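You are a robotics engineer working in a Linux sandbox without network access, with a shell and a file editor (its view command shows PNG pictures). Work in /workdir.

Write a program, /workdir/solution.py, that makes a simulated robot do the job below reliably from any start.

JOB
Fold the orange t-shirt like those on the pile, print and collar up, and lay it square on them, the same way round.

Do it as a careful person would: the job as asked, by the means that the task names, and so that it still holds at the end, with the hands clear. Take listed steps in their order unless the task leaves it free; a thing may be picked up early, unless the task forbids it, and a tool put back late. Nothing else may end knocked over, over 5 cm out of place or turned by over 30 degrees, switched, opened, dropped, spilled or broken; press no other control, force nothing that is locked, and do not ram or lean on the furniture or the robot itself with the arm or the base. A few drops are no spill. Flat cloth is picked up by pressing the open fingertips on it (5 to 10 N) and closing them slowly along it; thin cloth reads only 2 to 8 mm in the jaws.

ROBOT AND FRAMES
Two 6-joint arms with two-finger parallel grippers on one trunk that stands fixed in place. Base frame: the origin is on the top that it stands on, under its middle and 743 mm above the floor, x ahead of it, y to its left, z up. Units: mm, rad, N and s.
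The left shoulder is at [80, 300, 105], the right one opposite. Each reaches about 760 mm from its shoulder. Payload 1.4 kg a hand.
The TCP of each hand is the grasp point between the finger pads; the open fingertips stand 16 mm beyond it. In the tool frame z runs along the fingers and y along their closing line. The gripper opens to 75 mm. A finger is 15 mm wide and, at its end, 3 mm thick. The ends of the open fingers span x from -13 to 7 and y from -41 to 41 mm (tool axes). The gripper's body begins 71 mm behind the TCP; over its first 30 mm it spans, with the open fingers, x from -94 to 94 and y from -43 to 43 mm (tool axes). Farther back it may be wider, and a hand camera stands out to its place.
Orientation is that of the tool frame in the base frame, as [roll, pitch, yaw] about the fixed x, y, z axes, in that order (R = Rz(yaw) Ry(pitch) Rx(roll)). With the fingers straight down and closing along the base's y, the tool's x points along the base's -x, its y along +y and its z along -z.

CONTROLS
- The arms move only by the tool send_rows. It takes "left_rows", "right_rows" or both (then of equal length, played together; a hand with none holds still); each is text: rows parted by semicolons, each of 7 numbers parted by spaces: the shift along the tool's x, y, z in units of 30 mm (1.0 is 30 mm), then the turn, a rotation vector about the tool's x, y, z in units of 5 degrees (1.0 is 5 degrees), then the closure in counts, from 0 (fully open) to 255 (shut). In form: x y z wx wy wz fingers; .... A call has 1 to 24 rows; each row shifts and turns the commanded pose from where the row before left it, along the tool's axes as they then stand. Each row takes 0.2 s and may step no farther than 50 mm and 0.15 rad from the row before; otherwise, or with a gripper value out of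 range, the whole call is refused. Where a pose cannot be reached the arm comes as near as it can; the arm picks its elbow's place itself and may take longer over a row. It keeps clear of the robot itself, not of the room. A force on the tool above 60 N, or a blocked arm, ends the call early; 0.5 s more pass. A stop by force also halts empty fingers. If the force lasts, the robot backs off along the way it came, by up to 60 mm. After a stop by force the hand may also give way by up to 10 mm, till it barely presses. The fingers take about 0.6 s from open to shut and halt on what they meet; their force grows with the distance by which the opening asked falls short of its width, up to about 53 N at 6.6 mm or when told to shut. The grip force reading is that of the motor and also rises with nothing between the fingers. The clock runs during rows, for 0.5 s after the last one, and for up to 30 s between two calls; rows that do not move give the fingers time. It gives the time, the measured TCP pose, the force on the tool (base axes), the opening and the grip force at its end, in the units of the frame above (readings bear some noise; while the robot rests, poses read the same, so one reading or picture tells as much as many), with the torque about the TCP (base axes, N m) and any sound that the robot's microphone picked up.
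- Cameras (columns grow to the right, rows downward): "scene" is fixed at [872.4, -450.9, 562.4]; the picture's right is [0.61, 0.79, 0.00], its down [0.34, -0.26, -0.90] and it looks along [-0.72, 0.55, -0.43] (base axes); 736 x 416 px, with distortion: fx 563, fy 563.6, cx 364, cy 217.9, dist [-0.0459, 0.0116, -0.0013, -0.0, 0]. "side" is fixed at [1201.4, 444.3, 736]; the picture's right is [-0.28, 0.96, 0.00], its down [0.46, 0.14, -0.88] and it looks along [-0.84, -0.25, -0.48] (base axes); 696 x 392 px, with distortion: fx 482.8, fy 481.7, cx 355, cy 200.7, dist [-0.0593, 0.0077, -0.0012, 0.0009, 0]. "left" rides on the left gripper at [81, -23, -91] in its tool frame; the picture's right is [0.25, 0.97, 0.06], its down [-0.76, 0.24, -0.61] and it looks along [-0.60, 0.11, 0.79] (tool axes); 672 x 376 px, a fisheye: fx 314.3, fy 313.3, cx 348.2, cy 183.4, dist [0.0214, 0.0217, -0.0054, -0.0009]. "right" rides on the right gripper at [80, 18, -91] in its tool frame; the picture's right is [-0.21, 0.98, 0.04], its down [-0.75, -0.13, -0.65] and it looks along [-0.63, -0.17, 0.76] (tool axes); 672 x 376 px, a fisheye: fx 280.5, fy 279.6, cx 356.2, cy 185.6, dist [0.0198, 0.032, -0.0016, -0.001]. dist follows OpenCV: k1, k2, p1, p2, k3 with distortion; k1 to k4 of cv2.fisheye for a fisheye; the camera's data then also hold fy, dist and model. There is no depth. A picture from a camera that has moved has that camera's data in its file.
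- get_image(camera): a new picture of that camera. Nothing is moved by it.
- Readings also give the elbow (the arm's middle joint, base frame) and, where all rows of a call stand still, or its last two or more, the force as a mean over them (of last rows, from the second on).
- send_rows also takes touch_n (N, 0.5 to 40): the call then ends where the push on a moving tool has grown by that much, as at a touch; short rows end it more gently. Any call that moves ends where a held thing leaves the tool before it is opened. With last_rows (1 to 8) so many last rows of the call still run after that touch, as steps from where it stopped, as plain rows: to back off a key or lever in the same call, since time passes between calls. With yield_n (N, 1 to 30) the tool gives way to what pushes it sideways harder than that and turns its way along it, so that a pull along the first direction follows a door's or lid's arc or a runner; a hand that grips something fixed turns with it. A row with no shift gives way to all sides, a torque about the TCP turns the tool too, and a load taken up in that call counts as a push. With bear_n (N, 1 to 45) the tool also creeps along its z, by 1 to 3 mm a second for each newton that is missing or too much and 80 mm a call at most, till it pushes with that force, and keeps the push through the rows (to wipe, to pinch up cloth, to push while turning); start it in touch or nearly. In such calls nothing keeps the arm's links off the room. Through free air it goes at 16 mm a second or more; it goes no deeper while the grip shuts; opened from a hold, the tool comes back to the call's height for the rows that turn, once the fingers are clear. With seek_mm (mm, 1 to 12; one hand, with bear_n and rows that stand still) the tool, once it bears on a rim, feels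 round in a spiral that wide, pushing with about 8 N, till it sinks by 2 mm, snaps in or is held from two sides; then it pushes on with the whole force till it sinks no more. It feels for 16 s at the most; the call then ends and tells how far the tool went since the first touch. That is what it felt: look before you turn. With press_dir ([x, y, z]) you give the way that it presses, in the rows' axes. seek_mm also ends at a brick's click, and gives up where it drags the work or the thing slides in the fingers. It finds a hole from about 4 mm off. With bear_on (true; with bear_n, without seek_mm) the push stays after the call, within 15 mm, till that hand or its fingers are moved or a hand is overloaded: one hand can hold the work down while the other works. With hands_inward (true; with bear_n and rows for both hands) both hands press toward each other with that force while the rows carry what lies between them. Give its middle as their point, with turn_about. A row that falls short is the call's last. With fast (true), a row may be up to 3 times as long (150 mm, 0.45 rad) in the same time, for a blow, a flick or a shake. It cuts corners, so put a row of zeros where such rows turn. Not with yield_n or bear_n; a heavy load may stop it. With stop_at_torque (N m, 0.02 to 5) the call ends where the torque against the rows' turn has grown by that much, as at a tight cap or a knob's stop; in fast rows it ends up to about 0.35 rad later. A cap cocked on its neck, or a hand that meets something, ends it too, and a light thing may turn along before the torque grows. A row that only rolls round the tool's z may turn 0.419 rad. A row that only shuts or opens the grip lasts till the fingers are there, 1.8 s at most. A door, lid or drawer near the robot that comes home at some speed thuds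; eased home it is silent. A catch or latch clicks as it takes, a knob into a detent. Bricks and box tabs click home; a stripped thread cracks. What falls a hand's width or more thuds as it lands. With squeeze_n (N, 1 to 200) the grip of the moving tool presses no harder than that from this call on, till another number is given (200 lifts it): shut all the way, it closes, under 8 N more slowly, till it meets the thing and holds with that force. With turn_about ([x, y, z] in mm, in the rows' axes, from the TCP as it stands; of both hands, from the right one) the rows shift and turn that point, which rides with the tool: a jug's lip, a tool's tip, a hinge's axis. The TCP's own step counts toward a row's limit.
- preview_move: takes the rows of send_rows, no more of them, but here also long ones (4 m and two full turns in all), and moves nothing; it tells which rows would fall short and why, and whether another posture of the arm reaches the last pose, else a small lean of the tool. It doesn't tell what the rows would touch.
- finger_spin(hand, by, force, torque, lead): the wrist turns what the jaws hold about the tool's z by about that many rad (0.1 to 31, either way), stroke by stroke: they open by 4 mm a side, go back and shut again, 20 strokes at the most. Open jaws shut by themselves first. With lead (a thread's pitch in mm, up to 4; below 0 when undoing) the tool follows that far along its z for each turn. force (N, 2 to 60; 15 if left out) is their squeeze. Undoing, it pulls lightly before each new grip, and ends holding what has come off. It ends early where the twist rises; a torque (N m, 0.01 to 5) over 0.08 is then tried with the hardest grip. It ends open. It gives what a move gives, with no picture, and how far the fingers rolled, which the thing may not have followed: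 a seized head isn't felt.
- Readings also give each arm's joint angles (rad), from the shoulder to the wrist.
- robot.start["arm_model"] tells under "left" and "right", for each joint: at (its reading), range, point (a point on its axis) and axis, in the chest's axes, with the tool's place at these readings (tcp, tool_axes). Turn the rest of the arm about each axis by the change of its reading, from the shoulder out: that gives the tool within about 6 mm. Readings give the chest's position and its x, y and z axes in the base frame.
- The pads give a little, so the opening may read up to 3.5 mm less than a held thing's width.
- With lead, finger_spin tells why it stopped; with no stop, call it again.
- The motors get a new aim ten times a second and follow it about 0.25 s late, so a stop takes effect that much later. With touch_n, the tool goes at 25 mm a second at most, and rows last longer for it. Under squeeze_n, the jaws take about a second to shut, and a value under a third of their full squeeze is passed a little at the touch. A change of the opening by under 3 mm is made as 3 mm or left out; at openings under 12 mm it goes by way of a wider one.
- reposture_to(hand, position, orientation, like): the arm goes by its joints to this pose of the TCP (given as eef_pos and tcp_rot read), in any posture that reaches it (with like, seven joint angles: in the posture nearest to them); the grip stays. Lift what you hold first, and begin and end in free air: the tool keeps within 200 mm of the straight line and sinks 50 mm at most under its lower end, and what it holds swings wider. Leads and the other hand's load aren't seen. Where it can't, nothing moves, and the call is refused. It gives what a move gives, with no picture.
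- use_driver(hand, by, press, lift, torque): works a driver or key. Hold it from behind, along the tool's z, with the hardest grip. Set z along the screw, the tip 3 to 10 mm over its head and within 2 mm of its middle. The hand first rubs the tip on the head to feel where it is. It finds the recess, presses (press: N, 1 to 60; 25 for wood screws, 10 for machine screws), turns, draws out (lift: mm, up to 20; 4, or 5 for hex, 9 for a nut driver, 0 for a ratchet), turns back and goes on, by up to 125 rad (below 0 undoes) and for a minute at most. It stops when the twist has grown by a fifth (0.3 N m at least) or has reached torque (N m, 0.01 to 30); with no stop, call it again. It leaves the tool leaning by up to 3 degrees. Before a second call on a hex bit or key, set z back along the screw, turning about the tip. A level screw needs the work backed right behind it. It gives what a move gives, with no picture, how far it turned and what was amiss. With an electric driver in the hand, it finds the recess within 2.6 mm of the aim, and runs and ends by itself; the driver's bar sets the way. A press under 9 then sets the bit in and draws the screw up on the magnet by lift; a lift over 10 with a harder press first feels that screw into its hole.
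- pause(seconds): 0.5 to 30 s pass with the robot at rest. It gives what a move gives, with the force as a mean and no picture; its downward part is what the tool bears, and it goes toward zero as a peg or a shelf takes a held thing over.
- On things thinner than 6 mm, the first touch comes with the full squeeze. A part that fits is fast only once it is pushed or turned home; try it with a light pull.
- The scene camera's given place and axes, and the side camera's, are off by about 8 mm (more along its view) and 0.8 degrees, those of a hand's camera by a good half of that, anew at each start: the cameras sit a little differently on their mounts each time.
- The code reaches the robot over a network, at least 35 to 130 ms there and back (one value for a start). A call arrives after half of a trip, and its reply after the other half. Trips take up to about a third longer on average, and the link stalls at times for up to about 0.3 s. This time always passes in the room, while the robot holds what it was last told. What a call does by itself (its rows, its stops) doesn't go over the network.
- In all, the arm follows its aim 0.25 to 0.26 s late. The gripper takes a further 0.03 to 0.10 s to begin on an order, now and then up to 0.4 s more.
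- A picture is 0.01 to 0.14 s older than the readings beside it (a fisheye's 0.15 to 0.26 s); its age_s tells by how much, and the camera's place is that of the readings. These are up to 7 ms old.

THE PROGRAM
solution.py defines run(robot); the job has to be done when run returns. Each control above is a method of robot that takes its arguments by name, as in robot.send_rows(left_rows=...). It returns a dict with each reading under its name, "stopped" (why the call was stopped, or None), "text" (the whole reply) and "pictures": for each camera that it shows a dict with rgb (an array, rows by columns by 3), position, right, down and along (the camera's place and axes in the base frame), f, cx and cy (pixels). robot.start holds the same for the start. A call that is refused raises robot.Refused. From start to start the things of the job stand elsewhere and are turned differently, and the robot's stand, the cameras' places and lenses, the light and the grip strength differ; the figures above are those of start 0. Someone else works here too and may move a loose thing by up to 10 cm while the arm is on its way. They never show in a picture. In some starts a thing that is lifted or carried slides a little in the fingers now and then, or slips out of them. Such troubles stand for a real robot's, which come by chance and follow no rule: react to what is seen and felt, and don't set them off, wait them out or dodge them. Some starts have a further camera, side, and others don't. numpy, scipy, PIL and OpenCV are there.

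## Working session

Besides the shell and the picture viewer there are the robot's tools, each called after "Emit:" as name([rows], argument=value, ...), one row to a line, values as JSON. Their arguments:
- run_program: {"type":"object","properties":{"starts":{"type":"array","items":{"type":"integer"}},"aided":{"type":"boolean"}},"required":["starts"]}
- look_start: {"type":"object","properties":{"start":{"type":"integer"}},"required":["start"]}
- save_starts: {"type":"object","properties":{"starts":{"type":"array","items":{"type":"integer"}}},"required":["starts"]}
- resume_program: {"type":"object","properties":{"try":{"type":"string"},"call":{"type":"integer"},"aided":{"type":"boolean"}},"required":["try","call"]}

Start 0 reads:
clock: 0.0
left_eef_pos: [397.3, 296.6, 103.1]
left_tcp_rot: [-3.136, -0.019, 3.142]
left_ft_force: [-0.6, 0.0, -0.3]
left_moment: [0.0, 0.02, -0.01]
left_gripper_width: 75.1
left_grasp_force: 0.0
left_joint angles: [0.007, 0.445, 0.0, 1.37, 1.346, 1.566, 0.007]
left_elbow: [193.8, 299.0, 343.0]
right_eef_pos: [399.1, -295.9, 117.1]
right_tcp_rot: [3.133, -0.024, -3.136]
right_ft_force: [-0.5, -0.2, -0.2]
right_moment: [0.02, 0.01, 0.0]
right_gripper_width: 75.1
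right_grasp_force: 0.1
right_joint angles: [0.007, 0.459, 0.0, 1.293, 1.414, 1.562, 0.003]
right_elbow: [197.0, -298.9, 342.0]
chest position: [0.1, 0.2, 104.9]
chest axes: [[1.0, 0.0, 0.0], [0.0, 1.0, 0.0], [0.0, 0.0, 1.0]]
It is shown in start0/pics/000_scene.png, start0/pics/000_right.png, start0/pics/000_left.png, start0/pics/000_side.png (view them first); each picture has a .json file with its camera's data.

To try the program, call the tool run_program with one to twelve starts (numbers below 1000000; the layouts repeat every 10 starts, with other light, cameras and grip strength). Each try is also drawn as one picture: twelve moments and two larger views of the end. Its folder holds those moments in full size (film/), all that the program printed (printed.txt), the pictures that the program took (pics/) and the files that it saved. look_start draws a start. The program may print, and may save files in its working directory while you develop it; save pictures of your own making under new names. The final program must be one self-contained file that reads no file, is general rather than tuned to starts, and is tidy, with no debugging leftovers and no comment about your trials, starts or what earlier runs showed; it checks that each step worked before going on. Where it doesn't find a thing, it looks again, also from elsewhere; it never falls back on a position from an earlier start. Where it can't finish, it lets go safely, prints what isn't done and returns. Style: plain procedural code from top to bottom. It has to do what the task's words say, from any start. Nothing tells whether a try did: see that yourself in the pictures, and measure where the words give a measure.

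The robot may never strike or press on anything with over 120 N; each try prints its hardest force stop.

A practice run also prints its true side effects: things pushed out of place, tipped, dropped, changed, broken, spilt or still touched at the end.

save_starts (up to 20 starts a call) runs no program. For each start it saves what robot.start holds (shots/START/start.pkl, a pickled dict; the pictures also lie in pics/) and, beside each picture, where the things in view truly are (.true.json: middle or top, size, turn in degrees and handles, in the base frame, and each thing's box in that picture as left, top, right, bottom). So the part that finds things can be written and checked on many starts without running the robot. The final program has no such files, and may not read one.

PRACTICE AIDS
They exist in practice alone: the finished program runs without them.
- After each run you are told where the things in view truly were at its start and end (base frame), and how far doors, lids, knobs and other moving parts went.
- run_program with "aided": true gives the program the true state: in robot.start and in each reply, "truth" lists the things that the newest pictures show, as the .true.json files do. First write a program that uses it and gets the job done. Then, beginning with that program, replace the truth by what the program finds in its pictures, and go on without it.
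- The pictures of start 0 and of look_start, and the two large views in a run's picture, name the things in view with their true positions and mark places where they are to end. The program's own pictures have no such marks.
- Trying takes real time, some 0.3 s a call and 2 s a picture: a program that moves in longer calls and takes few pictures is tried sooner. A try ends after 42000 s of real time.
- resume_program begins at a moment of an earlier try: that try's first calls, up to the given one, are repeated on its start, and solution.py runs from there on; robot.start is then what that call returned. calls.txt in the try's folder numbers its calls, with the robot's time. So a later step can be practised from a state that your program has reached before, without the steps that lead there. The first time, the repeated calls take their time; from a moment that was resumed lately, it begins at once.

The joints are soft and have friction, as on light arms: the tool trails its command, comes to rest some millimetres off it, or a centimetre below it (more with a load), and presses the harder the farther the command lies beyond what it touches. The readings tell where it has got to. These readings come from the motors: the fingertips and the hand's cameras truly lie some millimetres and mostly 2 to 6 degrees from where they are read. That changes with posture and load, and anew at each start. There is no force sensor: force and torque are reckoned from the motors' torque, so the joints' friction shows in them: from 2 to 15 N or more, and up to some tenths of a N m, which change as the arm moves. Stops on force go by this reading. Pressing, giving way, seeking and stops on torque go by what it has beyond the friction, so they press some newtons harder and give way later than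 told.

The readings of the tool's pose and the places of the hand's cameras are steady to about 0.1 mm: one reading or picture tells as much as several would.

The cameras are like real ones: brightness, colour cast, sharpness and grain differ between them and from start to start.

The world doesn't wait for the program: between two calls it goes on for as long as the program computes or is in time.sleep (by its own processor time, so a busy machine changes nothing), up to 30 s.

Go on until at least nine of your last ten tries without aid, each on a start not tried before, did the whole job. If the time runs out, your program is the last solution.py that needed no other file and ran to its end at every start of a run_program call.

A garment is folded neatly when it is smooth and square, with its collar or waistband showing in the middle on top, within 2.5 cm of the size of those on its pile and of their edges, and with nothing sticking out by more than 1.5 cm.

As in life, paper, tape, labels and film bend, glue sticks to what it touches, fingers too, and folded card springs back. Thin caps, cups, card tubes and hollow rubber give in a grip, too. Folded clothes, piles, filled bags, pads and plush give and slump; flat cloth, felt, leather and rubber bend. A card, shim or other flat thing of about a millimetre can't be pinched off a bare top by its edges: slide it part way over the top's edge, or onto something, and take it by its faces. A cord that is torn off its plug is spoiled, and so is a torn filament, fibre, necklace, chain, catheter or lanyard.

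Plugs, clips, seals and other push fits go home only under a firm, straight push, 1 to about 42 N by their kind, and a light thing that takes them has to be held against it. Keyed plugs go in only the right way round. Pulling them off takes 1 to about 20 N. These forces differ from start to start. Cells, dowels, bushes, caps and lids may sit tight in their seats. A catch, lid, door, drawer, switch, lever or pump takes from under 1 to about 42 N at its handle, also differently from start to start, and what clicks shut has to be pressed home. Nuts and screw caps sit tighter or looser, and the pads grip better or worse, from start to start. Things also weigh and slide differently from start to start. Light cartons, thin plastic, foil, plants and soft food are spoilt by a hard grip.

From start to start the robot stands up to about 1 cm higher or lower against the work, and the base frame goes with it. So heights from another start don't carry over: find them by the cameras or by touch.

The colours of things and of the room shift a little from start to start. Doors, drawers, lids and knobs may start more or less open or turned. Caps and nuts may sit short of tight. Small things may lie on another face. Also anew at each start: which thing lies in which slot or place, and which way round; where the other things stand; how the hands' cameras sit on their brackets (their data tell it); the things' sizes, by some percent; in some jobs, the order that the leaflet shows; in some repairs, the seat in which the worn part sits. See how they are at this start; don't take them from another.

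```bash
cd /workdir; ls -laR . | head -50; cat start0/pics/*.json; nproc; free -g; python3 -c "import numpy, scipy, cv2, PIL; print(numpy.__version__, scipy.__version__, cv2.__version__)"; pip list 2>/dev/null
```

```text
.:
total 16
drwxr-xr-x  4 agent agent 4096 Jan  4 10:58 .
drwxr-xr-x 22 root  root  4096 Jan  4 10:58 ..
drwxr-xr-x  2 agent agent 4096 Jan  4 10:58 pics
drwxr-xr-x  3 agent agent 4096 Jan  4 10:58 start0

./pics:
total 8
drwxr-xr-x 2 agent agent 4096 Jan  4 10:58 .
drwxr-xr-x 4 agent agent 4096 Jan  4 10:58 ..

./start0:
total 12
drwxr-xr-x 3 agent agent 4096 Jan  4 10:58 .
drwxr-xr-x 4 agent agent 4096 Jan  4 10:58 ..
drwxr-xr-x 2 agent agent 4096 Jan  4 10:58 pics

./start0/pics:
total 1316
drwxr-xr-x 2 agent agent   4096 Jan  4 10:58 .
drwxr-xr-x 3 agent agent   4096 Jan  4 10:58 ..
-rw-r--r-- 1 agent agent    271 Jan  1  1970 000_left.json
-rw-r--r-- 1 agent agent 325717 Jan  1  1970 000_left.png
-rw-r--r-- 1 agent agent    272 Jan  1  1970 000_right.json
-rw-r--r-- 1 agent agent 289921 Jan  1  1970 000_right.png
-rw-r--r-- 1 agent agent    271 Jan  1  1970 000_scene.json
-rw-r--r-- 1 agent agent 360917 Jan  1  1970 000_scene.png
-rw-r--r-- 1 agent agent    275 Jan  1  1970 000_side.json
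-rw-r--r-- 1 agent agent 336010 Jan  1  1970 000_side.png
{"position": [318.2, 273.2, 195.8], "right": [-0.2559, 0.965, -0.0576], "down": [0.7712, 0.2397, 0.5897], "along": [0.5829, 0.1065, -0.8056], "f": 314.3, "cx": 348.2, "cy": 183.4, "fy": 313.3, "dist": [0.0214, 0.0217, -0.0054, -0.0009], "model": "fisheye", "age_s": 0.25}{"position": [320.5, -278.8, 210.6], "right": [0.207, 0.9775, -0.0411], "down": [0.7644, -0.1355, 0.6304], "along": [0.6107, -0.1618, -0.7752], "f": 280.5, "cx": 356.2, "cy": 185.6, "fy": 279.6, "dist": [0.0198, 0.032, -0.0016, -0.001], "model": "fisheye", "age_s": 0.195}{"position": [872.4, -450.9, 562.4], "right": [0.6077, 0.7942, 0.0], "down": [0.3434, -0.2627, -0.9017], "along": [-0.7161, 0.548, -0.4323], "f": 563.0, "cx": 364.0, "cy": 217.9, "fy": 563.6, "dist": [-0.0459, 0.0116, -0.0013, -0.0, 0], "model": "radial", "age_s": 0.072}{"position": [1201.4, 444.3, 736.0], "right": [-0.2818, 0.9595, 0.0], "down": [0.4639, 0.1362, -0.8754], "along": [-0.8399, -0.2467, -0.4835], "f": 482.8, "cx": 355.0, "cy": 200.7, "fy": 481.7, "dist": [-0.0593, 0.0077, -0.0012, 0.0009, 0], "model": "radial", "age_s": 0.098}2
               total        used        free      shared  buff/cache   available
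Mem:               3           0           3           0           0           3
Swap:              0           0           0
2.3.5 1.16.1 4.12.0
```

View /workdir/start0/pics/000_scene.png

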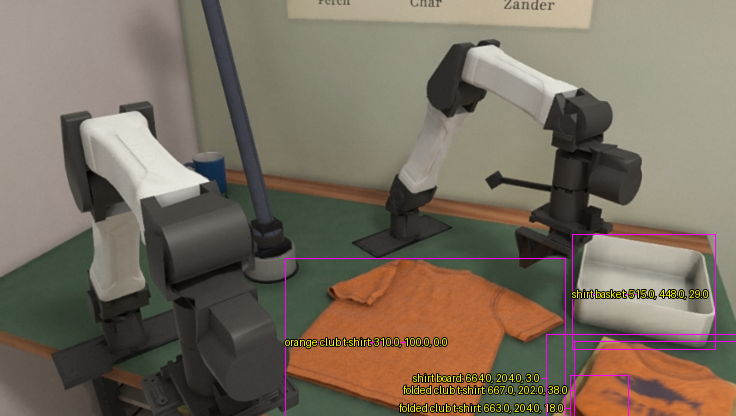

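View /workdir/start0/pics/000_side.png

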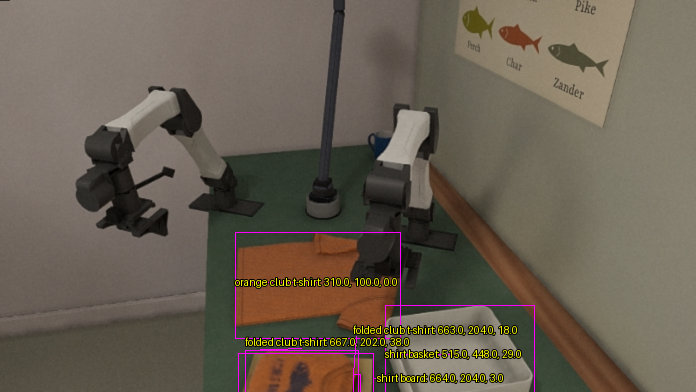

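View /workdir/start0/pics/000_left.png

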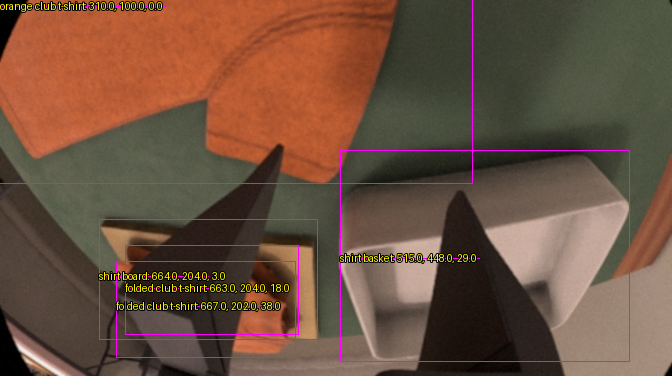

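View /workdir/start0/pics/000_right.png

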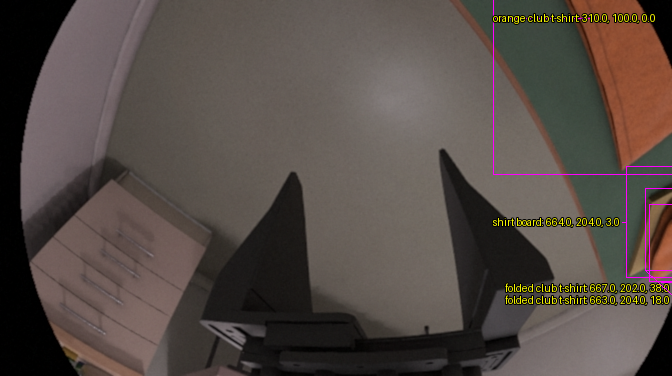

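Emit:
save_starts(starts=[0,1,2,3,4,5,6,7,8,9,10,11,12,13,14,15,16,17,18,19])

```text
shots/0: start.pkl, pics/000_scene.true.json, pics/000_right.true.json, pics/000_left.true.json, pics/000_side.true.json
shots/1: start.pkl, pics/000_scene.true.json, pics/000_right.true.json, pics/000_left.true.json, pics/000_side.true.json
shots/2: start.pkl, pics/000_scene.true.json, pics/000_right.true.json, pics/000_left.true.json, pics/000_side.true.json
shots/3: start.pkl, pics/000_scene.true.json, pics/000_right.true.json, pics/000_left.true.json, pics/000_side.true.json
shots/4: start.pkl, pics/000_scene.true.json, pics/000_right.true.json, pics/000_left.true.json, pics/000_side.true.json
shots/5: start.pkl, pics/000_scene.true.json, pics/000_right.true.json, pics/000_left.true.json, pics/000_side.true.json
shots/6: start.pkl, pics/000_scene.true.json, pics/000_right.true.json, pics/000_left.true.json, pics/000_side.true.json
shots/7: start.pkl, pics/000_scene.true.json, pics/000_right.true.json, pics/000_left.true.json, pics/000_side.true.json
shots/8: start.pkl, pics/000_scene.true.json, pics/000_right.true.json, pics/000_left.true.json, pics/000_side.true.json
shots/9: start.pkl, pics/000_scene.true.json, pics/000_right.true.json, pics/000_left.true.json, pics/000_side.true.json
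shots/10: start.pkl, pics/000_scene.true.json, pics/000_right.true.json, pics/000_left.true.json, pics/000_side.true.json
shots/11: start.pkl, pics/000_scene.true.json, pics/000_right.true.json, pics/000_left.true.json, pics/000_side.true.json
shots/12: start.pkl, pics/000_scene.true.json, pics/000_right.true.json, pics/000_left.true.json, pics/000_side.true.json
shots/13: start.pkl, pics/000_scene.true.json, pics/000_right.true.json, pics/000_left.true.json, pics/000_side.true.json
shots/14: start.pkl, pics/000_scene.true.json, pics/000_right.true.json, pics/000_left.true.json, pics/000_side.true.json
shots/15: start.pkl, pics/000_scene.true.json, pics/000_right.true.json, pics/000_left.true.json, pics/000_side.true.json
shots/16: start.pkl, pics/000_scene.true.json, pics/000_right.true.json, pics/000_left.true.json, pics/000_side.true.json
shots/17: start.pkl, pics/000_scene.true.json, pics/000_right.true.json, pics/000_left.true.json, pics/000_side.true.json
shots/18: start.pkl, pics/000_scene.true.json, pics/000_right.true.json, pics/000_left.true.json, pics/000_side.true.json
shots/19: start.pkl, pics/000_scene.true.json, pics/000_right.true.json, pics/000_left.true.json, pics/000_side.true.json
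```

```bash
cd /workdir; ls shots/0 shots/0/pics; cat shots/0/pics/000_scene.true.json; echo; python3 -c "
import pickle
s=pickle.load(open('shots/0/start.pkl','rb'))
for k,v in s.items():
    if k=='pictures':
        for c,p in v.items(): print(c,{a:(b if a!='rgb' else b.shape) for a,b in p.items()})
    else: print(k,':',v)
"
python3 - <<'E'
import json,glob
for i in range(20):
    seen={}
    for f in glob.glob(f'/workdir/shots/{i}/pics/*.true.json'):
        d=json.load(open(f))
        for t in (d if isinstance(d,list) else d['things']):
            seen[json.dumps({k:v for k,v in t.items() if k!='box'})]=1
    print(i)
    for s in sorted(seen): print('  ',s)
E
```

```text
shots/0:
pics
start.pkl

shots/0/pics:
000_left.json
000_left.png
000_left.true.json
000_right.json
000_right.png
000_right.true.json
000_scene.json
000_scene.png
000_scene.true.json
000_side.json
000_side.png
000_side.true.json
{"time_s": 0.0, "things": [{"name": "orange club t-shirt", "centre": [310.0, 100.0, 0.0], "corners": [[530.0, -12.0, -1.0], [459.0, 297.0, -1.0], [168.0, 246.0, 2.0], [263.0, -149.0, -1.0]], "top_z": 22.0, "own_corners": [[530.0, -12.0, -1.0], [263.0, -149.0, -1.0], [224.0, 72.0, 16.0], [459.0, 297.0, -1.0]], "lies_open": 0.96, "neck": [219.0, 258.0, -1.0], "box": [285, 258, 565, 432]}, {"name": "shirt basket", "centre": [515.0, 448.0, 29.0], "size": [205.0, 225.0, 65.0], "yaw": 28.0, "tilt": 0, "foot_top_z": [-3.0, 62.0], "box": [572, 234, 715, 349]}, {"name": "folded club t-shirt", "centre": [667.0, 202.0, 38.0], "corners": [[754.0, 121.0, 34.0], [733.0, 295.0, 46.0], [571.0, 255.0, 45.0], [628.0, 90.0, 37.0]], "top_z": 48.0, "box": [574, 341, 737, 438]}, {"name": "folded club t-shirt", "centre": [663.0, 204.0, 18.0], "corners": [[748.0, 121.0, 16.0], [731.0, 295.0,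 27.0], [588.0, 288.0, 24.0], [622.0, 93.0, 19.0]], "top_z": 28.0, "box": [570, 375, 628, 438]}, {"name": "shirt board", "centre": [664.0, 204.0, 3.0], "size": [200.0, 235.0, 12.0], "yaw": 13.0, "tilt": 0, "foot_top_z": [-3.0, 9.0], "box": [546, 334, 746, 439]}]}
stopped : None
text : clock: 0.0
left_eef_pos: [397.3, 296.6, 103.1]
left_tcp_rot: [-3.136, -0.019, 3.142]
left_ft_force: [-0.6, 0.0, -0.3]
left_moment: [0.0, 0.02, -0.01]
left_gripper_width: 75.1
left_grasp_force: 0.0
left_joint angles: [0.007, 0.445, 0.0, 1.37, 1.346, 1.566, 0.007]
left_elbow: [193.8, 299.0, 343.0]
right_eef_pos: [399.1, -295.9, 117.1]
right_tcp_rot: [3.133, -0.024, -3.136]
right_ft_force: [-0.5, -0.2, -0.2]
right_moment: [0.02, 0.01, 0.0]
right_gripper_width: 75.1
right_grasp_force: 0.1
right_joint angles: [0.007, 0.459, 0.0, 1.293, 1.414, 1.562, 0.003]
right_elbow: [197.0, -298.9, 342.0]
chest position: [0.1, 0.2, 104.9]
chest axes: [[1.0, 0.0, 0.0], [0.0, 1.0, 0.0], [0.0, 0.0, 1.0]]
clock : 0.0
left_eef_pos : [397.3, 296.6, 103.1]
left_tcp_rot : [-3.136, -0.019, 3.142]
left_ft_force : [-0.6, 0.0, -0.3]
left_moment : [0.0, 0.02, -0.01]
left_gripper_width : 75.1
left_grasp_force : 0.0
left_joint angles : [0.007, 0.445, 0.0, 1.37, 1.346, 1.566, 0.007]
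left_elbow : [193.8, 299.0, 343.0]
right_eef_pos : [399.1, -295.9, 117.1]
right_tcp_rot : [3.133, -0.024, -3.136]
right_ft_force : [-0.5, -0.2, -0.2]
right_moment : [0.02, 0.01, 0.0]
right_gripper_width : 75.1
right_grasp_force : 0.1
right_joint angles : [0.007, 0.459, 0.0, 1.293, 1.414, 1.562, 0.003]
right_elbow : [197.0, -298.9, 342.0]
chest position : [0.1, 0.2, 104.9]
chest axes : [[1.0, 0.0, 0.0], [0.0, 1.0, 0.0], [0.0, 0.0, 1.0]]
scene {'position': array([ 872.4, -450.9,  562.4]), 'right': array([0.6077, 0.7942, 0.    ]), 'down': array([ 0.3434, -0.2627, -0.9017]), 'along': array([-0.7161,  0.548 , -0.4323]), 'f': 563.0, 'cx': 364.0, 'cy': 217.9, 'fy': 563.6, 'dist': array([-0.0459,  0.0116, -0.0013, -0.    ,  0.    ]), 'model': 'radial', 'age_s': 0.072, 'rgb': (416, 736, 3)}
right {'position': array([ 320.5, -278.8,  210.6]), 'right': array([ 0.207 ,  0.9775, -0.0411]), 'down': array([ 0.7644, -0.1355,  0.6304]), 'along': array([ 0.6107, -0.1618, -0.7752]), 'f': 280.5, 'cx': 356.2, 'cy': 185.6, 'fy': 279.6, 'dist': array([ 0.0198,  0.032 , -0.0016, -0.001 ]), 'model': 'fisheye', 'age_s': 0.195, 'rgb': (376, 672, 3)}
left {'position': array([318.2, 273.2, 195.8]), 'right': array([-0.2559,  0.965 , -0.0576]), 'down': array([0.7712, 0.2397, 0.5897]), 'along': array([ 0.5829,  0.1065, -0.8056]), 'f': 314.3, 'cx': 348.2, 'cy': 183.4, 'fy': 313.3, 'dist': array([ 0.0214,  0.0217, -0.0054, -0.0009]), 'model': 'fisheye', 'age_s': 0.25, 'rgb': (376, 672, 3)}
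side {'position': array([1201.4,  444.3,  736. ]), 'right': array([-0.2818,  0.9595,  0.    ]), 'down': array([ 0.4639,  0.1362, -0.8754]), 'along': array([-0.8399, -0.2467, -0.4835]), 'f': 482.8, 'cx': 355.0, 'cy': 200.7, 'fy': 481.7, 'dist': array([-0.0593,  0.0077, -0.0012,  0.0009,  0.    ]), 'model': 'radial', 'age_s': 0.098, 'rgb': (392, 696, 3)}
arm_model : {'left': {'at': [0.00716, 0.44488, 0.0, 1.36921, 1.34582, 1.56539, 0.00785], 'range': [[-2.58309, 3.01942], [-1.53589, 2.05949], [0.0, 0.0], [0.03491, 3.05433], [-1.53589, 1.53589], [0.03491, 3.10669], [-2.05949, 2.05949]], 'point': [[60.0, 300.0, -40.9], [80.0, 299.8, 0.0], [80.0, 299.8, 0.0], [193.6, 299.0, 238.3], [445.8, 297.2, 237.6], [484.0, 297.0, 162.8], [443.8, 297.1, 128.3]], 'axis': [[0.0, 0.0, -1.0], [0.0071, 1.0, 0.0], [0.0, 0.0, 0.0], [0.0071, 1.0, 0.0], [0.0071, 1.0, 0.0], [0.9998, -0.0071, -0.0184], [0.0184, 0.0053, 0.9998]], 'slides': [False, False, False, False, False, False, False], 'tcp': [397.4, 296.4, -1.9], 'tool_axes': [[-0.9998, -0.0007, 0.0184], [-0.0008, 1.0, -0.0052], [-0.0184, -0.0053, -0.9998]]}, 'right': {'at': [0.00785, 0.45937, 0.0, 1.29346, 1.41319, 1.56242, 0.00314], 'range': [[-2.58309, 3.01942], [-1.53589, 2.05949], [0.0, 0.0], [0.03491, 3.05433], [-1.53589, 1.53589], [0.03491, 3.10669], [-2.05949, 2.05949]], 'point': [[60.0, -300.0, -40.9], [80.0, -299.8, 0.0], [80.0, -299.8, 0.0], [197.1, -298.9, 236.7], [448.9, -296.9, 251.3], [486.5, -296.7, 176.3], [446.2, -296.7, 142.0]], 'axis': [[0.0, 0.0, 1.0], [-0.0078, 1.0, 0.0], [0.0, 0.0, 0.0], [-0.0078, 1.0, 0.0], [-0.0078, 1.0, 0.0], [-0.9997, -0.0078, 0.0246], [-0.0246, 0.0081, -0.9997]], 'slides': [False, False, False, False, False, False, False], 'tcp': [399.0, -295.8, 12.1], 'tool_axes': [[-0.9997, -0.0046, 0.0246], [-0.0044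, 1.0, 0.0082], [-0.0246, 0.0081, -0.9997]]}}
0
   {"name": "folded club t-shirt", "centre": [663.0, 204.0, 18.0], "corners": [[748.0, 121.0, 16.0], [731.0, 295.0, 27.0], [588.0, 288.0, 24.0], [622.0, 93.0, 19.0]], "top_z": 28.0}
   {"name": "folded club t-shirt", "centre": [667.0, 202.0, 38.0], "corners": [[754.0, 121.0, 34.0], [733.0, 295.0, 46.0], [571.0, 255.0, 45.0], [628.0, 90.0, 37.0]], "top_z": 48.0}
   {"name": "orange club t-shirt", "centre": [310.0, 100.0, 0.0], "corners": [[530.0, -12.0, -1.0], [459.0, 297.0, -1.0], [168.0, 246.0, 2.0], [263.0, -149.0, -1.0]], "top_z": 22.0, "own_corners": [[530.0, -12.0, -1.0], [263.0, -149.0, -1.0], [224.0, 72.0, 16.0], [459.0, 297.0, -1.0]], "lies_open": 0.96, "neck": [219.0, 258.0, -1.0]}
   {"name": "shirt basket", "centre": [515.0, 448.0, 29.0], "size": [205.0, 225.0, 65.0], "yaw": 28.0, "tilt": 0, "foot_top_z": [-3.0, 62.0]}
   {"name": "shirt board", "centre": [664.0, 204.0, 3.0], "size": [200.0, 235.0, 12.0], "yaw": 13.0, "tilt": 0, "foot_top_z": [-3.0, 9.0]}
1
   {"name": "folded club t-shirt", "centre": [425.0, 574.0, 16.0], "corners": [[531.0, 628.0, 14.0], [361.0, 668.0, 24.0], [321.0, 530.0, 22.0], [517.0, 499.0, 17.0]], "top_z": 26.0}
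   {"name": "folded club t-shirt", "centre": [428.0, 577.0, 35.0], "corners": [[533.0, 633.0, 32.0], [362.0, 670.0, 43.0], [347.0, 504.0, 42.0], [522.0, 504.0, 35.0]], "top_z": 46.0}
   {"name": "orange club t-shirt", "centre": [317.0, 246.0, -3.0], "corners": [[438.0, 466.0, -2.0], [126.0, 414.0, -3.0], [100.0, 114.0, -4.0], [398.0, 7.0, -2.0]], "top_z": 2.0, "own_corners": [[100.0, 114.0, -4.0], [126.0, 414.0, -3.0], [438.0, 466.0, -2.0], [398.0, 7.0, -2.0]], "lies_open": 1.0, "neck": [497.0, 230.0, -4.0]}
   {"name": "shirt basket", "centre": [119.0, 616.0, 27.0], "size": [205.0, 225.0, 65.0], "yaw": 87.0, "tilt": 0, "foot_top_z": [-6.0, 59.0]}
   {"name": "shirt board", "centre": [425.0, 575.0, 0.0], "size": [200.0, 235.0, 12.0], "yaw": 84.0, "tilt": 0, "foot_top_z": [-6.0, 6.0]}
2
   {"name": "folded club t-shirt", "centre": [605.0, 241.0, 12.0], "corners": [[652.0, 136.0, 13.0], [720.0, 241.0, 10.0], [591.0, 350.0, 21.0], [495.0, 248.0, 18.0]], "top_z": 23.0}
   {"name": "folded club t-shirt", "centre": [609.0, 242.0, 32.0], "corners": [[661.0, 134.0, 31.0], [729.0, 245.0, 28.0], [591.0, 355.0, 39.0], [503.0, 213.0, 39.0]], "top_z": 42.0}
   {"name": "orange club t-shirt", "centre": [296.0, 81.0, -7.0], "corners": [[211.0, -155.0, -6.0], [525.0, 177.0, 5.0], [250.0, 331.0, -8.0], [44.0, 112.0, -8.0]], "top_z": 11.0, "own_corners": [[44.0, 112.0, -8.0], [250.0, 331.0, -8.0], [525.0, 177.0, 5.0], [211.0, -155.0, -6.0]], "lies_open": 1.0, "neck": [427.0, -42.0, -8.0]}
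   {"name": "shirt basket", "centre": [399.0, 475.0, 23.0], "size": [205.0, 225.0, 65.0], "yaw": 19.0, "tilt": 0, "foot_top_z": [-9.0, 56.0]}
   {"name": "shirt board", "centre": [605.0, 242.0, -3.0], "size": [200.0, 235.0, 12.0], "yaw": 58.0, "tilt": 0, "foot_top_z": [-9.0, 3.0]}
3
   {"name": "folded club t-shirt", "centre": [598.0, 396.0, 12.0], "corners": [[676.0, 306.0, 12.0], [711.0, 431.0, 10.0], [551.0, 499.0, 20.0], [488.0, 370.0, 18.0]], "top_z": 22.0}
   {"name": "folded club t-shirt", "centre": [602.0, 398.0, 31.0], "corners": [[682.0, 310.0, 31.0], [714.0, 436.0, 27.0], [552.0, 501.0, 39.0], [510.0, 339.0, 38.0]], "top_z": 42.0}
   {"name": "orange club t-shirt", "centre": [316.0, 165.0, -7.0], "corners": [[453.0, -14.0, -4.0], [563.0, 224.0, -8.0], [311.0, 415.0, -7.0], [135.0, -10.0, -8.0]], "top_z": 13.0, "own_corners": [[563.0, 224.0, -8.0], [426.0, 4.0, -8.0], [135.0, -10.0, -8.0], [311.0, 415.0, -7.0]], "lies_open": 1.0, "neck": [149.0, 233.0, -8.0]}
   {"name": "shirt basket", "centre": [360.0, 562.0, 23.0], "size": [205.0, 225.0, 65.0], "yaw": 59.0, "tilt": 0, "foot_top_z": [-10.0, 55.0]}
   {"name": "shirt board", "centre": [598.0, 397.0, -4.0], "size": [200.0, 235.0, 12.0], "yaw": 75.0, "tilt": 0, "foot_top_z": [-10.0, 2.0]}
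4
   {"name": "folded club t-shirt", "centre": [666.0, -138.0, 19.0], "corners": [[661.0, -256.0, 19.0], [772.0, -191.0, 16.0], [703.0, -31.0, 27.0], [569.0, -81.0, 25.0]], "top_z": 28.0}
   {"name": "folded club t-shirt", "centre": [671.0, -139.0, 38.0], "corners": [[668.0, -258.0, 37.0], [778.0, -190.0, 34.0], [705.0, -30.0, 46.0], [563.0, -118.0, 45.0]], "top_z": 48.0}
   {"name": "orange club t-shirt", "centre": [327.0, -59.0, -1.0], "corners": [[205.0, -282.0, -1.0], [504.0, -242.0, -1.0], [542.0, 72.0, 0.0], [86.0, 11.0, 0.0]], "top_z": 5.0, "own_corners": [[504.0, -242.0, -1.0], [205.0, -282.0, -1.0], [86.0, 11.0, 0.0], [542.0, 72.0, 0.0]], "lies_open": 1.0, "neck": [304.0, 120.0, -1.0]}
   {"name": "shirt basket", "centre": [671.0, 164.0, 30.0], "size": [205.0, 225.0, 65.0], "yaw": 9.0, "tilt": 0, "foot_top_z": [-3.0, 62.0]}
   {"name": "shirt board", "centre": [667.0, -137.0, 3.0], "size": [200.0, 235.0, 12.0], "yaw": 31.0, "tilt": 0, "foot_top_z": [-3.0, 9.0]}
5
   {"name": "folded club t-shirt", "centre": [499.0, 453.0, 15.0], "corners": [[589.0, 376.0, 16.0], [606.0, 505.0, 13.0], [437.0, 549.0, 24.0], [415.0, 384.0, 23.0]], "top_z": 25.0}
   {"name": "folded club t-shirt", "centre": [502.0, 456.0, 35.0], "corners": [[594.0, 381.0, 34.0], [608.0, 510.0, 31.0], [438.0, 550.0, 43.0], [398.0, 412.0, 41.0]], "top_z": 45.0}
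   {"name": "orange club t-shirt", "centre": [316.0, 153.0, -3.0], "corners": [[506.0, 228.0, 3.0], [193.0, 377.0, -4.0], [72.0, 101.0, -4.0], [323.0, -92.0, -4.0]], "top_z": 16.0, "own_corners": [[72.0, 101.0, -4.0], [193.0, 377.0, -4.0], [429.0, 189.0, 15.0], [323.0, -92.0, -4.0]], "lies_open": 0.99, "neck": [484.0, 89.0, -4.0]}
   {"name": "shirt basket", "centre": [249.0, 554.0, 26.0], "size": [205.0, 225.0, 65.0], "yaw": 78.0, "tilt": 0, "foot_top_z": [-6.0, 59.0]}
   {"name": "shirt board", "centre": [499.0, 454.0, 0.0], "size": [200.0, 235.0, 12.0], "yaw": 83.0, "tilt": 0, "foot_top_z": [-6.0, 6.0]}
6
   {"name": "folded club t-shirt", "centre": [564.0, -534.0, 16.0], "corners": [[457.0, -583.0, 16.0], [566.0, -652.0, 13.0], [676.0, -518.0, 24.0], [536.0, -428.0, 23.0]], "top_z": 26.0}
   {"name": "folded club t-shirt", "centre": [565.0, -538.0, 35.0], "corners": [[459.0, -589.0, 34.0], [569.0, -656.0, 31.0], [678.0, -519.0, 43.0], [535.0, -433.0, 42.0]], "top_z": 46.0}
   {"name": "orange club t-shirt", "centre": [317.0, -236.0, -3.0], "corners": [[321.0, -490.0, -4.0], [562.0, -296.0, -3.0], [259.0, -29.0, -4.0], [169.0, -26.0, -3.0]], "top_z": 22.0, "own_corners": [[321.0, -490.0, -4.0], [207.0, -314.0, 22.0], [181.0, -23.0, -3.0], [561.0, -283.0, -3.0]], "lies_open": 1.0, "neck": [416.0, -88.0, -4.0]}
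   {"name": "shirt basket", "centre": [741.0, -307.0, 27.0], "size": [205.0, 225.0, 65.0], "yaw": -36.0, "tilt": 0, "foot_top_z": [-6.0, 59.0]}
   {"name": "shirt board", "centre": [565.0, -534.0, 0.0], "size": [200.0, 235.0, 12.0], "yaw": -32.0, "tilt": 0, "foot_top_z": [-6.0, 6.0]}
7
   {"name": "folded club t-shirt", "centre": [578.0, -287.0, 13.0], "corners": [[616.0, -396.0, 11.0], [678.0, -239.0, 21.0], [550.0, -180.0, 19.0], [494.0, -365.0, 13.0]], "top_z": 23.0}
   {"name": "folded club t-shirt", "centre": [581.0, -291.0, 32.0], "corners": [[622.0, -403.0, 29.0], [683.0, -237.0, 40.0], [519.0, -200.0, 39.0], [495.0, -373.0, 32.0]], "top_z": 43.0}
   {"name": "orange club t-shirt", "centre": [320.0, -131.0, -6.0], "corners": [[166.0, -333.0, -7.0], [463.0, -337.0, 1.0], [551.0, -35.0, -5.0], [92.0, -26.0, -6.0]], "top_z": 4.0, "own_corners": [[463.0, -337.0, 1.0], [166.0, -333.0, -7.0], [92.0, -26.0, -6.0], [551.0, -35.0, -5.0]], "lies_open": 1.0, "neck": [323.0, 49.0, -7.0]}
   {"name": "shirt basket", "centre": [711.0, -37.0, 24.0], "size": [205.0, 225.0, 65.0], "yaw": -10.0, "tilt": 0, "foot_top_z": [-9.0, 56.0]}
   {"name": "shirt board", "centre": [580.0, -287.0, -3.0], "size": [200.0, 235.0, 12.0], "yaw": -14.0, "tilt": 0, "foot_top_z": [-9.0, 3.0]}
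8
   {"name": "folded club t-shirt", "centre": [583.0, 410.0, 14.0], "corners": [[669.0, 329.0, 14.0], [692.0, 456.0, 11.0], [526.0, 508.0, 22.0], [476.0, 373.0, 20.0]], "top_z": 24.0}
   {"name": "folded club t-shirt", "centre": [587.0, 413.0, 33.0], "corners": [[675.0, 334.0, 32.0], [695.0, 462.0, 29.0], [526.0, 510.0, 41.0], [501.0, 345.0, 40.0]], "top_z": 44.0}
   {"name": "orange club t-shirt", "centre": [321.0, 184.0, -6.0], "corners": [[409.0, -55.0, -6.0], [575.0, 197.0, -6.0], [363.0, 432.0, -5.0], [109.0, 47.0, -5.0]], "top_z": 0.0, "own_corners": [[575.0, 197.0, -6.0], [409.0, -55.0, -6.0], [109.0, 47.0, -5.0], [363.0, 432.0, -5.0]], "lies_open": 1.0, "neck": [170.0, 283.0, -6.0]}
   {"name": "shirt basket", "centre": [332.0, 605.0, 25.0], "size": [205.0, 225.0, 65.0], "yaw": 64.0, "tilt": 0, "foot_top_z": [-8.0, 57.0]}
   {"name": "shirt board", "centre": [583.0, 411.0, -2.0], "size": [200.0, 235.0, 12.0], "yaw": 81.0, "tilt": 0, "foot_top_z": [-8.0, 4.0]}
9
   {"name": "folded club t-shirt", "centre": [516.0, 610.0, 12.0], "corners": [[608.0, 536.0, 13.0], [621.0, 664.0, 10.0], [451.0, 703.0, 21.0], [412.0, 565.0, 18.0]], "top_z": 22.0}
   {"name": "folded club t-shirt", "centre": [519.0, 613.0, 32.0], "corners": [[613.0, 540.0, 31.0], [623.0, 670.0, 28.0], [452.0, 705.0, 40.0], [439.0, 539.0, 39.0]], "top_z": 42.0}
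   {"name": "orange club t-shirt", "centre": [322.0, 261.0, -6.0], "corners": [[565.0, 330.0, -7.0], [304.0, 510.0, -7.0], [147.0, 126.0, 11.0], [459.0, 48.0, -7.0]], "top_z": 17.0, "own_corners": [[565.0, 330.0, -7.0], [459.0, 48.0, -7.0], [166.0, 125.0, -8.0], [304.0, 510.0, -7.0]], "lies_open": 1.0, "neck": [153.0, 321.0, -7.0]}
   {"name": "shirt basket", "centre": [219.0, 672.0, 23.0], "size": [205.0, 225.0, 65.0], "yaw": 81.0, "tilt": 0, "foot_top_z": [-9.0, 56.0]}
   {"name": "shirt board", "centre": [516.0, 611.0, -3.0], "size": [200.0, 235.0, 12.0], "yaw": 85.0, "tilt": 0, "foot_top_z": [-9.0, 3.0]}
10
   {"name": "folded club t-shirt", "centre": [663.0, 204.0, 18.0], "corners": [[748.0, 121.0, 16.0], [731.0, 295.0, 27.0], [588.0, 288.0, 24.0], [622.0, 93.0, 19.0]], "top_z": 28.0}
   {"name": "folded club t-shirt", "centre": [667.0, 202.0, 38.0], "corners": [[754.0, 121.0, 34.0], [733.0, 295.0, 46.0], [571.0, 255.0, 45.0], [628.0, 90.0, 37.0]], "top_z": 48.0}
   {"name": "orange club t-shirt", "centre": [310.0, 100.0, 0.0], "corners": [[530.0, -12.0, -1.0], [459.0, 297.0, -1.0], [168.0, 246.0, 2.0], [263.0, -149.0, -1.0]], "top_z": 22.0, "own_corners": [[530.0, -12.0, -1.0], [263.0, -149.0, -1.0], [224.0, 72.0, 16.0], [459.0, 297.0, -1.0]], "lies_open": 0.96, "neck": [219.0, 258.0, -1.0]}
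   {"name": "shirt basket", "centre": [515.0, 448.0, 29.0], "size": [205.0, 225.0, 65.0], "yaw": 28.0, "tilt": 0, "foot_top_z": [-3.0, 62.0]}
   {"name": "shirt board", "centre": [664.0, 204.0, 3.0], "size": [200.0, 235.0, 12.0], "yaw": 13.0, "tilt": 0, "foot_top_z": [-3.0, 9.0]}
11
   {"name": "folded club t-shirt", "centre": [425.0, 574.0, 16.0], "corners": [[531.0, 628.0, 14.0], [361.0, 668.0, 24.0], [321.0, 530.0, 22.0], [517.0, 499.0, 17.0]], "top_z": 26.0}
   {"name": "folded club t-shirt", "centre": [428.0, 577.0, 35.0], "corners": [[533.0, 633.0, 32.0], [362.0, 670.0, 43.0], [347.0, 504.0, 42.0], [522.0, 504.0, 35.0]], "top_z": 46.0}
   {"name": "orange club t-shirt", "centre": [317.0, 246.0, -3.0], "corners": [[438.0, 466.0, -2.0], [126.0, 414.0, -3.0], [100.0, 114.0, -4.0], [398.0, 7.0, -2.0]], "top_z": 2.0, "own_corners": [[100.0, 114.0, -4.0], [126.0, 414.0, -3.0], [438.0, 466.0, -2.0], [398.0, 7.0, -2.0]], "lies_open": 1.0, "neck": [497.0, 230.0, -4.0]}
   {"name": "shirt basket", "centre": [119.0, 616.0, 27.0], "size": [205.0, 225.0, 65.0], "yaw": 87.0, "tilt": 0, "foot_top_z": [-6.0, 59.0]}
   {"name": "shirt board", "centre": [425.0, 575.0, 0.0], "size": [200.0, 235.0, 12.0], "yaw": 84.0, "tilt": 0, "foot_top_z": [-6.0, 6.0]}
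12
   {"name": "folded club t-shirt", "centre": [605.0, 241.0, 12.0], "corners": [[652.0, 136.0, 13.0], [720.0, 241.0, 10.0], [591.0, 350.0, 21.0], [495.0, 248.0, 18.0]], "top_z": 23.0}
   {"name": "folded club t-shirt", "centre": [609.0, 242.0, 32.0], "corners": [[661.0, 134.0, 31.0], [729.0, 245.0, 28.0], [591.0, 355.0, 39.0], [503.0, 213.0, 39.0]], "top_z": 42.0}
   {"name": "orange club t-shirt", "centre": [296.0, 81.0, -7.0], "corners": [[211.0, -155.0, -6.0], [525.0, 177.0, 5.0], [250.0, 331.0, -8.0], [44.0, 112.0, -8.0]], "top_z": 11.0, "own_corners": [[44.0, 112.0, -8.0], [250.0, 331.0, -8.0], [525.0, 177.0, 5.0], [211.0, -155.0, -6.0]], "lies_open": 1.0, "neck": [427.0, -42.0, -8.0]}
   {"name": "shirt basket", "centre": [399.0, 475.0, 23.0], "size": [205.0, 225.0, 65.0], "yaw": 19.0, "tilt": 0, "foot_top_z": [-9.0, 56.0]}
   {"name": "shirt board", "centre": [605.0, 242.0, -3.0], "size": [200.0, 235.0, 12.0], "yaw": 58.0, "tilt": 0, "foot_top_z": [-9.0, 3.0]}
13
   {"name": "folded club t-shirt", "centre": [598.0, 396.0, 12.0], "corners": [[676.0, 306.0, 12.0], [711.0, 431.0, 10.0], [551.0, 499.0, 20.0], [488.0, 370.0, 18.0]], "top_z": 22.0}
   {"name": "folded club t-shirt", "centre": [602.0, 398.0, 31.0], "corners": [[682.0, 310.0, 31.0], [714.0, 436.0, 27.0], [552.0, 501.0, 39.0], [510.0, 339.0, 38.0]], "top_z": 42.0}
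   {"name": "orange club t-shirt", "centre": [316.0, 165.0, -7.0], "corners": [[453.0, -14.0, -4.0], [563.0, 224.0, -8.0], [311.0, 415.0, -7.0], [135.0, -10.0, -8.0]], "top_z": 13.0, "own_corners": [[563.0, 224.0, -8.0], [426.0, 4.0, -8.0], [135.0, -10.0, -8.0], [311.0, 415.0, -7.0]], "lies_open": 1.0, "neck": [149.0, 233.0, -8.0]}
   {"name": "shirt basket", "centre": [360.0, 562.0, 23.0], "size": [205.0, 225.0, 65.0], "yaw": 59.0, "tilt": 0, "foot_top_z": [-10.0, 55.0]}
   {"name": "shirt board", "centre": [598.0, 397.0, -4.0], "size": [200.0, 235.0, 12.0], "yaw": 75.0, "tilt": 0, "foot_top_z": [-10.0, 2.0]}
14
   {"name": "folded club t-shirt", "centre": [666.0, -138.0, 19.0], "corners": [[661.0, -256.0, 19.0], [772.0, -191.0, 16.0], [703.0, -31.0, 27.0], [569.0, -81.0, 25.0]], "top_z": 28.0}
   {"name": "folded club t-shirt", "centre": [671.0, -139.0, 38.0], "corners": [[668.0, -258.0, 37.0], [778.0, -190.0, 34.0], [705.0, -30.0, 46.0], [563.0, -118.0, 45.0]], "top_z": 48.0}
   {"name": "orange club t-shirt", "centre": [327.0, -59.0, -1.0], "corners": [[205.0, -282.0, -1.0], [504.0, -242.0, -1.0], [542.0, 72.0, 0.0], [86.0, 11.0, 0.0]], "top_z": 5.0, "own_corners": [[504.0, -242.0, -1.0], [205.0, -282.0, -1.0], [86.0, 11.0, 0.0], [542.0, 72.0, 0.0]], "lies_open": 1.0, "neck": [304.0, 120.0, -1.0]}
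   {"name": "shirt basket", "centre": [671.0, 164.0, 30.0], "size": [205.0, 225.0, 65.0], "yaw": 9.0, "tilt": 0, "foot_top_z": [-3.0, 62.0]}
   {"name": "shirt board", "centre": [667.0, -137.0, 3.0], "size": [200.0, 235.0, 12.0], "yaw": 31.0, "tilt": 0, "foot_top_z": [-3.0, 9.0]}
15
   {"name": "folded club t-shirt", "centre": [499.0, 453.0, 15.0], "corners": [[589.0, 376.0, 16.0], [606.0, 505.0, 13.0], [437.0, 549.0, 24.0], [415.0, 384.0, 23.0]], "top_z": 25.0}
   {"name": "folded club t-shirt", "centre": [502.0, 456.0, 35.0], "corners": [[594.0, 381.0, 34.0], [608.0, 510.0, 31.0], [438.0, 550.0, 43.0], [398.0, 412.0, 41.0]], "top_z": 45.0}
   {"name": "orange club t-shirt", "centre": [316.0, 153.0, -3.0], "corners": [[506.0, 228.0, 3.0], [193.0, 377.0, -4.0], [72.0, 101.0, -4.0], [323.0, -92.0, -4.0]], "top_z": 16.0, "own_corners": [[72.0, 101.0, -4.0], [193.0, 377.0, -4.0], [429.0, 189.0, 15.0], [323.0, -92.0, -4.0]], "lies_open": 0.99, "neck": [484.0, 89.0, -4.0]}
   {"name": "shirt basket", "centre": [249.0, 554.0, 26.0], "size": [205.0, 225.0, 65.0], "yaw": 78.0, "tilt": 0, "foot_top_z": [-6.0, 59.0]}
   {"name": "shirt board", "centre": [499.0, 454.0, 0.0], "size": [200.0, 235.0, 12.0], "yaw": 83.0, "tilt": 0, "foot_top_z": [-6.0, 6.0]}
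16
   {"name": "folded club t-shirt", "centre": [564.0, -534.0, 16.0], "corners": [[457.0, -583.0, 16.0], [566.0, -652.0, 13.0], [676.0, -518.0, 24.0], [536.0, -428.0, 23.0]], "top_z": 26.0}
   {"name": "folded club t-shirt", "centre": [565.0, -538.0, 35.0], "corners": [[459.0, -589.0, 34.0], [569.0, -656.0, 31.0], [678.0, -519.0, 43.0], [535.0, -433.0, 42.0]], "top_z": 46.0}
   {"name": "orange club t-shirt", "centre": [317.0, -236.0, -3.0], "corners": [[321.0, -490.0, -4.0], [562.0, -296.0, -3.0], [259.0, -29.0, -4.0], [169.0, -26.0, -3.0]], "top_z": 22.0, "own_corners": [[321.0, -490.0, -4.0], [207.0, -314.0, 22.0], [181.0, -23.0, -3.0], [561.0, -283.0, -3.0]], "lies_open": 1.0, "neck": [416.0, -88.0, -4.0]}
   {"name": "shirt basket", "centre": [741.0, -307.0, 27.0], "size": [205.0, 225.0, 65.0], "yaw": -36.0, "tilt": 0, "foot_top_z": [-6.0, 59.0]}
   {"name": "shirt board", "centre": [565.0, -534.0, 0.0], "size": [200.0, 235.0, 12.0], "yaw": -32.0, "tilt": 0, "foot_top_z": [-6.0, 6.0]}
17
   {"name": "folded club t-shirt", "centre": [578.0, -287.0, 13.0], "corners": [[616.0, -396.0, 11.0], [678.0, -239.0, 21.0], [550.0, -180.0, 19.0], [494.0, -365.0, 13.0]], "top_z": 23.0}
   {"name": "folded club t-shirt", "centre": [581.0, -291.0, 32.0], "corners": [[622.0, -403.0, 29.0], [683.0, -237.0, 40.0], [519.0, -200.0, 39.0], [495.0, -373.0, 32.0]], "top_z": 43.0}
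   {"name": "orange club t-shirt", "centre": [320.0, -131.0, -6.0], "corners": [[166.0, -333.0, -7.0], [463.0, -337.0, 1.0], [551.0, -35.0, -5.0], [92.0, -26.0, -6.0]], "top_z": 4.0, "own_corners": [[463.0, -337.0, 1.0], [166.0, -333.0, -7.0], [92.0, -26.0, -6.0], [551.0, -35.0, -5.0]], "lies_open": 1.0, "neck": [323.0, 49.0, -7.0]}
   {"name": "shirt basket", "centre": [711.0, -37.0, 24.0], "size": [205.0, 225.0, 65.0], "yaw": -10.0, "tilt": 0, "foot_top_z": [-9.0, 56.0]}
   {"name": "shirt board", "centre": [580.0, -287.0, -3.0], "size": [200.0, 235.0, 12.0], "yaw": -14.0, "tilt": 0, "foot_top_z": [-9.0, 3.0]}
18
   {"name": "folded club t-shirt", "centre": [583.0, 410.0, 14.0], "corners": [[669.0, 329.0, 14.0], [692.0, 456.0, 11.0], [526.0, 508.0, 22.0], [476.0, 373.0, 20.0]], "top_z": 24.0}
   {"name": "folded club t-shirt", "centre": [587.0, 413.0, 33.0], "corners": [[675.0, 334.0, 32.0], [695.0, 462.0, 29.0], [526.0, 510.0, 41.0], [501.0, 345.0, 40.0]], "top_z": 44.0}
   {"name": "orange club t-shirt", "centre": [321.0, 184.0, -6.0], "corners": [[409.0, -55.0, -6.0], [575.0, 197.0, -6.0], [363.0, 432.0, -5.0], [109.0, 47.0, -5.0]], "top_z": 0.0, "own_corners": [[575.0, 197.0, -6.0], [409.0, -55.0, -6.0], [109.0, 47.0, -5.0], [363.0, 432.0, -5.0]], "lies_open": 1.0, "neck": [170.0, 283.0, -6.0]}
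   {"name": "shirt basket", "centre": [332.0, 605.0, 25.0], "size": [205.0, 225.0, 65.0], "yaw": 64.0, "tilt": 0, "foot_top_z": [-8.0, 57.0]}
   {"name": "shirt board", "centre": [583.0, 411.0, -2.0], "size": [200.0, 235.0, 12.0], "yaw": 81.0, "tilt": 0, "foot_top_z": [-8.0, 4.0]}
19
   {"name": "folded club t-shirt", "centre": [516.0, 610.0, 12.0], "corners": [[608.0, 536.0, 13.0], [621.0, 664.0, 10.0], [451.0, 703.0, 21.0], [412.0, 565.0, 18.0]], "top_z": 22.0}
   {"name": "folded club t-shirt", "centre": [519.0, 613.0, 32.0], "corners": [[613.0, 540.0, 31.0], [623.0, 670.0, 28.0], [452.0, 705.0, 40.0], [439.0, 539.0, 39.0]], "top_z": 42.0}
   {"name": "orange club t-shirt", "centre": [322.0, 261.0, -6.0], "corners": [[565.0, 330.0, -7.0], [304.0, 510.0, -7.0], [147.0, 126.0, 11.0], [459.0, 48.0, -7.0]], "top_z": 17.0, "own_corners": [[565.0, 330.0, -7.0], [459.0, 48.0, -7.0], [166.0, 125.0, -8.0], [304.0, 510.0, -7.0]], "lies_open": 1.0, "neck": [153.0, 321.0, -7.0]}
   {"name": "shirt basket", "centre": [219.0, 672.0, 23.0], "size": [205.0, 225.0, 65.0], "yaw": 81.0, "tilt": 0, "foot_top_z": [-9.0, 56.0]}
   {"name": "shirt board", "centre": [516.0, 611.0, -3.0], "size": [200.0, 235.0, 12.0], "yaw": 85.0, "tilt": 0, "foot_top_z": [-9.0, 3.0]}
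```

```bash
cd /workdir; mkdir -p dev v; cat > dev/mont.py <<'E'
import pickle,numpy as np,cv2,sys
def sheet(ids,out):
    rows=[]
    for i in ids:
        s=pickle.load(open(f'/workdir/shots/{i}/start.pkl','rb'))
        r=[]
        for c in ['scene','side','left','right']:
            if c in s['pictures']: im=cv2.resize(s['pictures'][c]['rgb'],(500,282),interpolation=cv2.INTER_AREA)
            else: im=np.zeros((282,500,3),np.uint8)
            im=im.copy();cv2.putText(im,f'{i} {c}',(5,20),0,0.6,(255,255,0),2)
            r.append(im)
        rows.append(np.hstack(r))
    cv2.imwrite(out,np.vstack(rows)[:,:,::-1])
sheet([1,2,3,4,5],'/workdir/v/a.jpg');sheet([6,7,8,9,10],'/workdir/v/b.jpg')
E
python3 dev/mont.py
```

```text
(no output)
```

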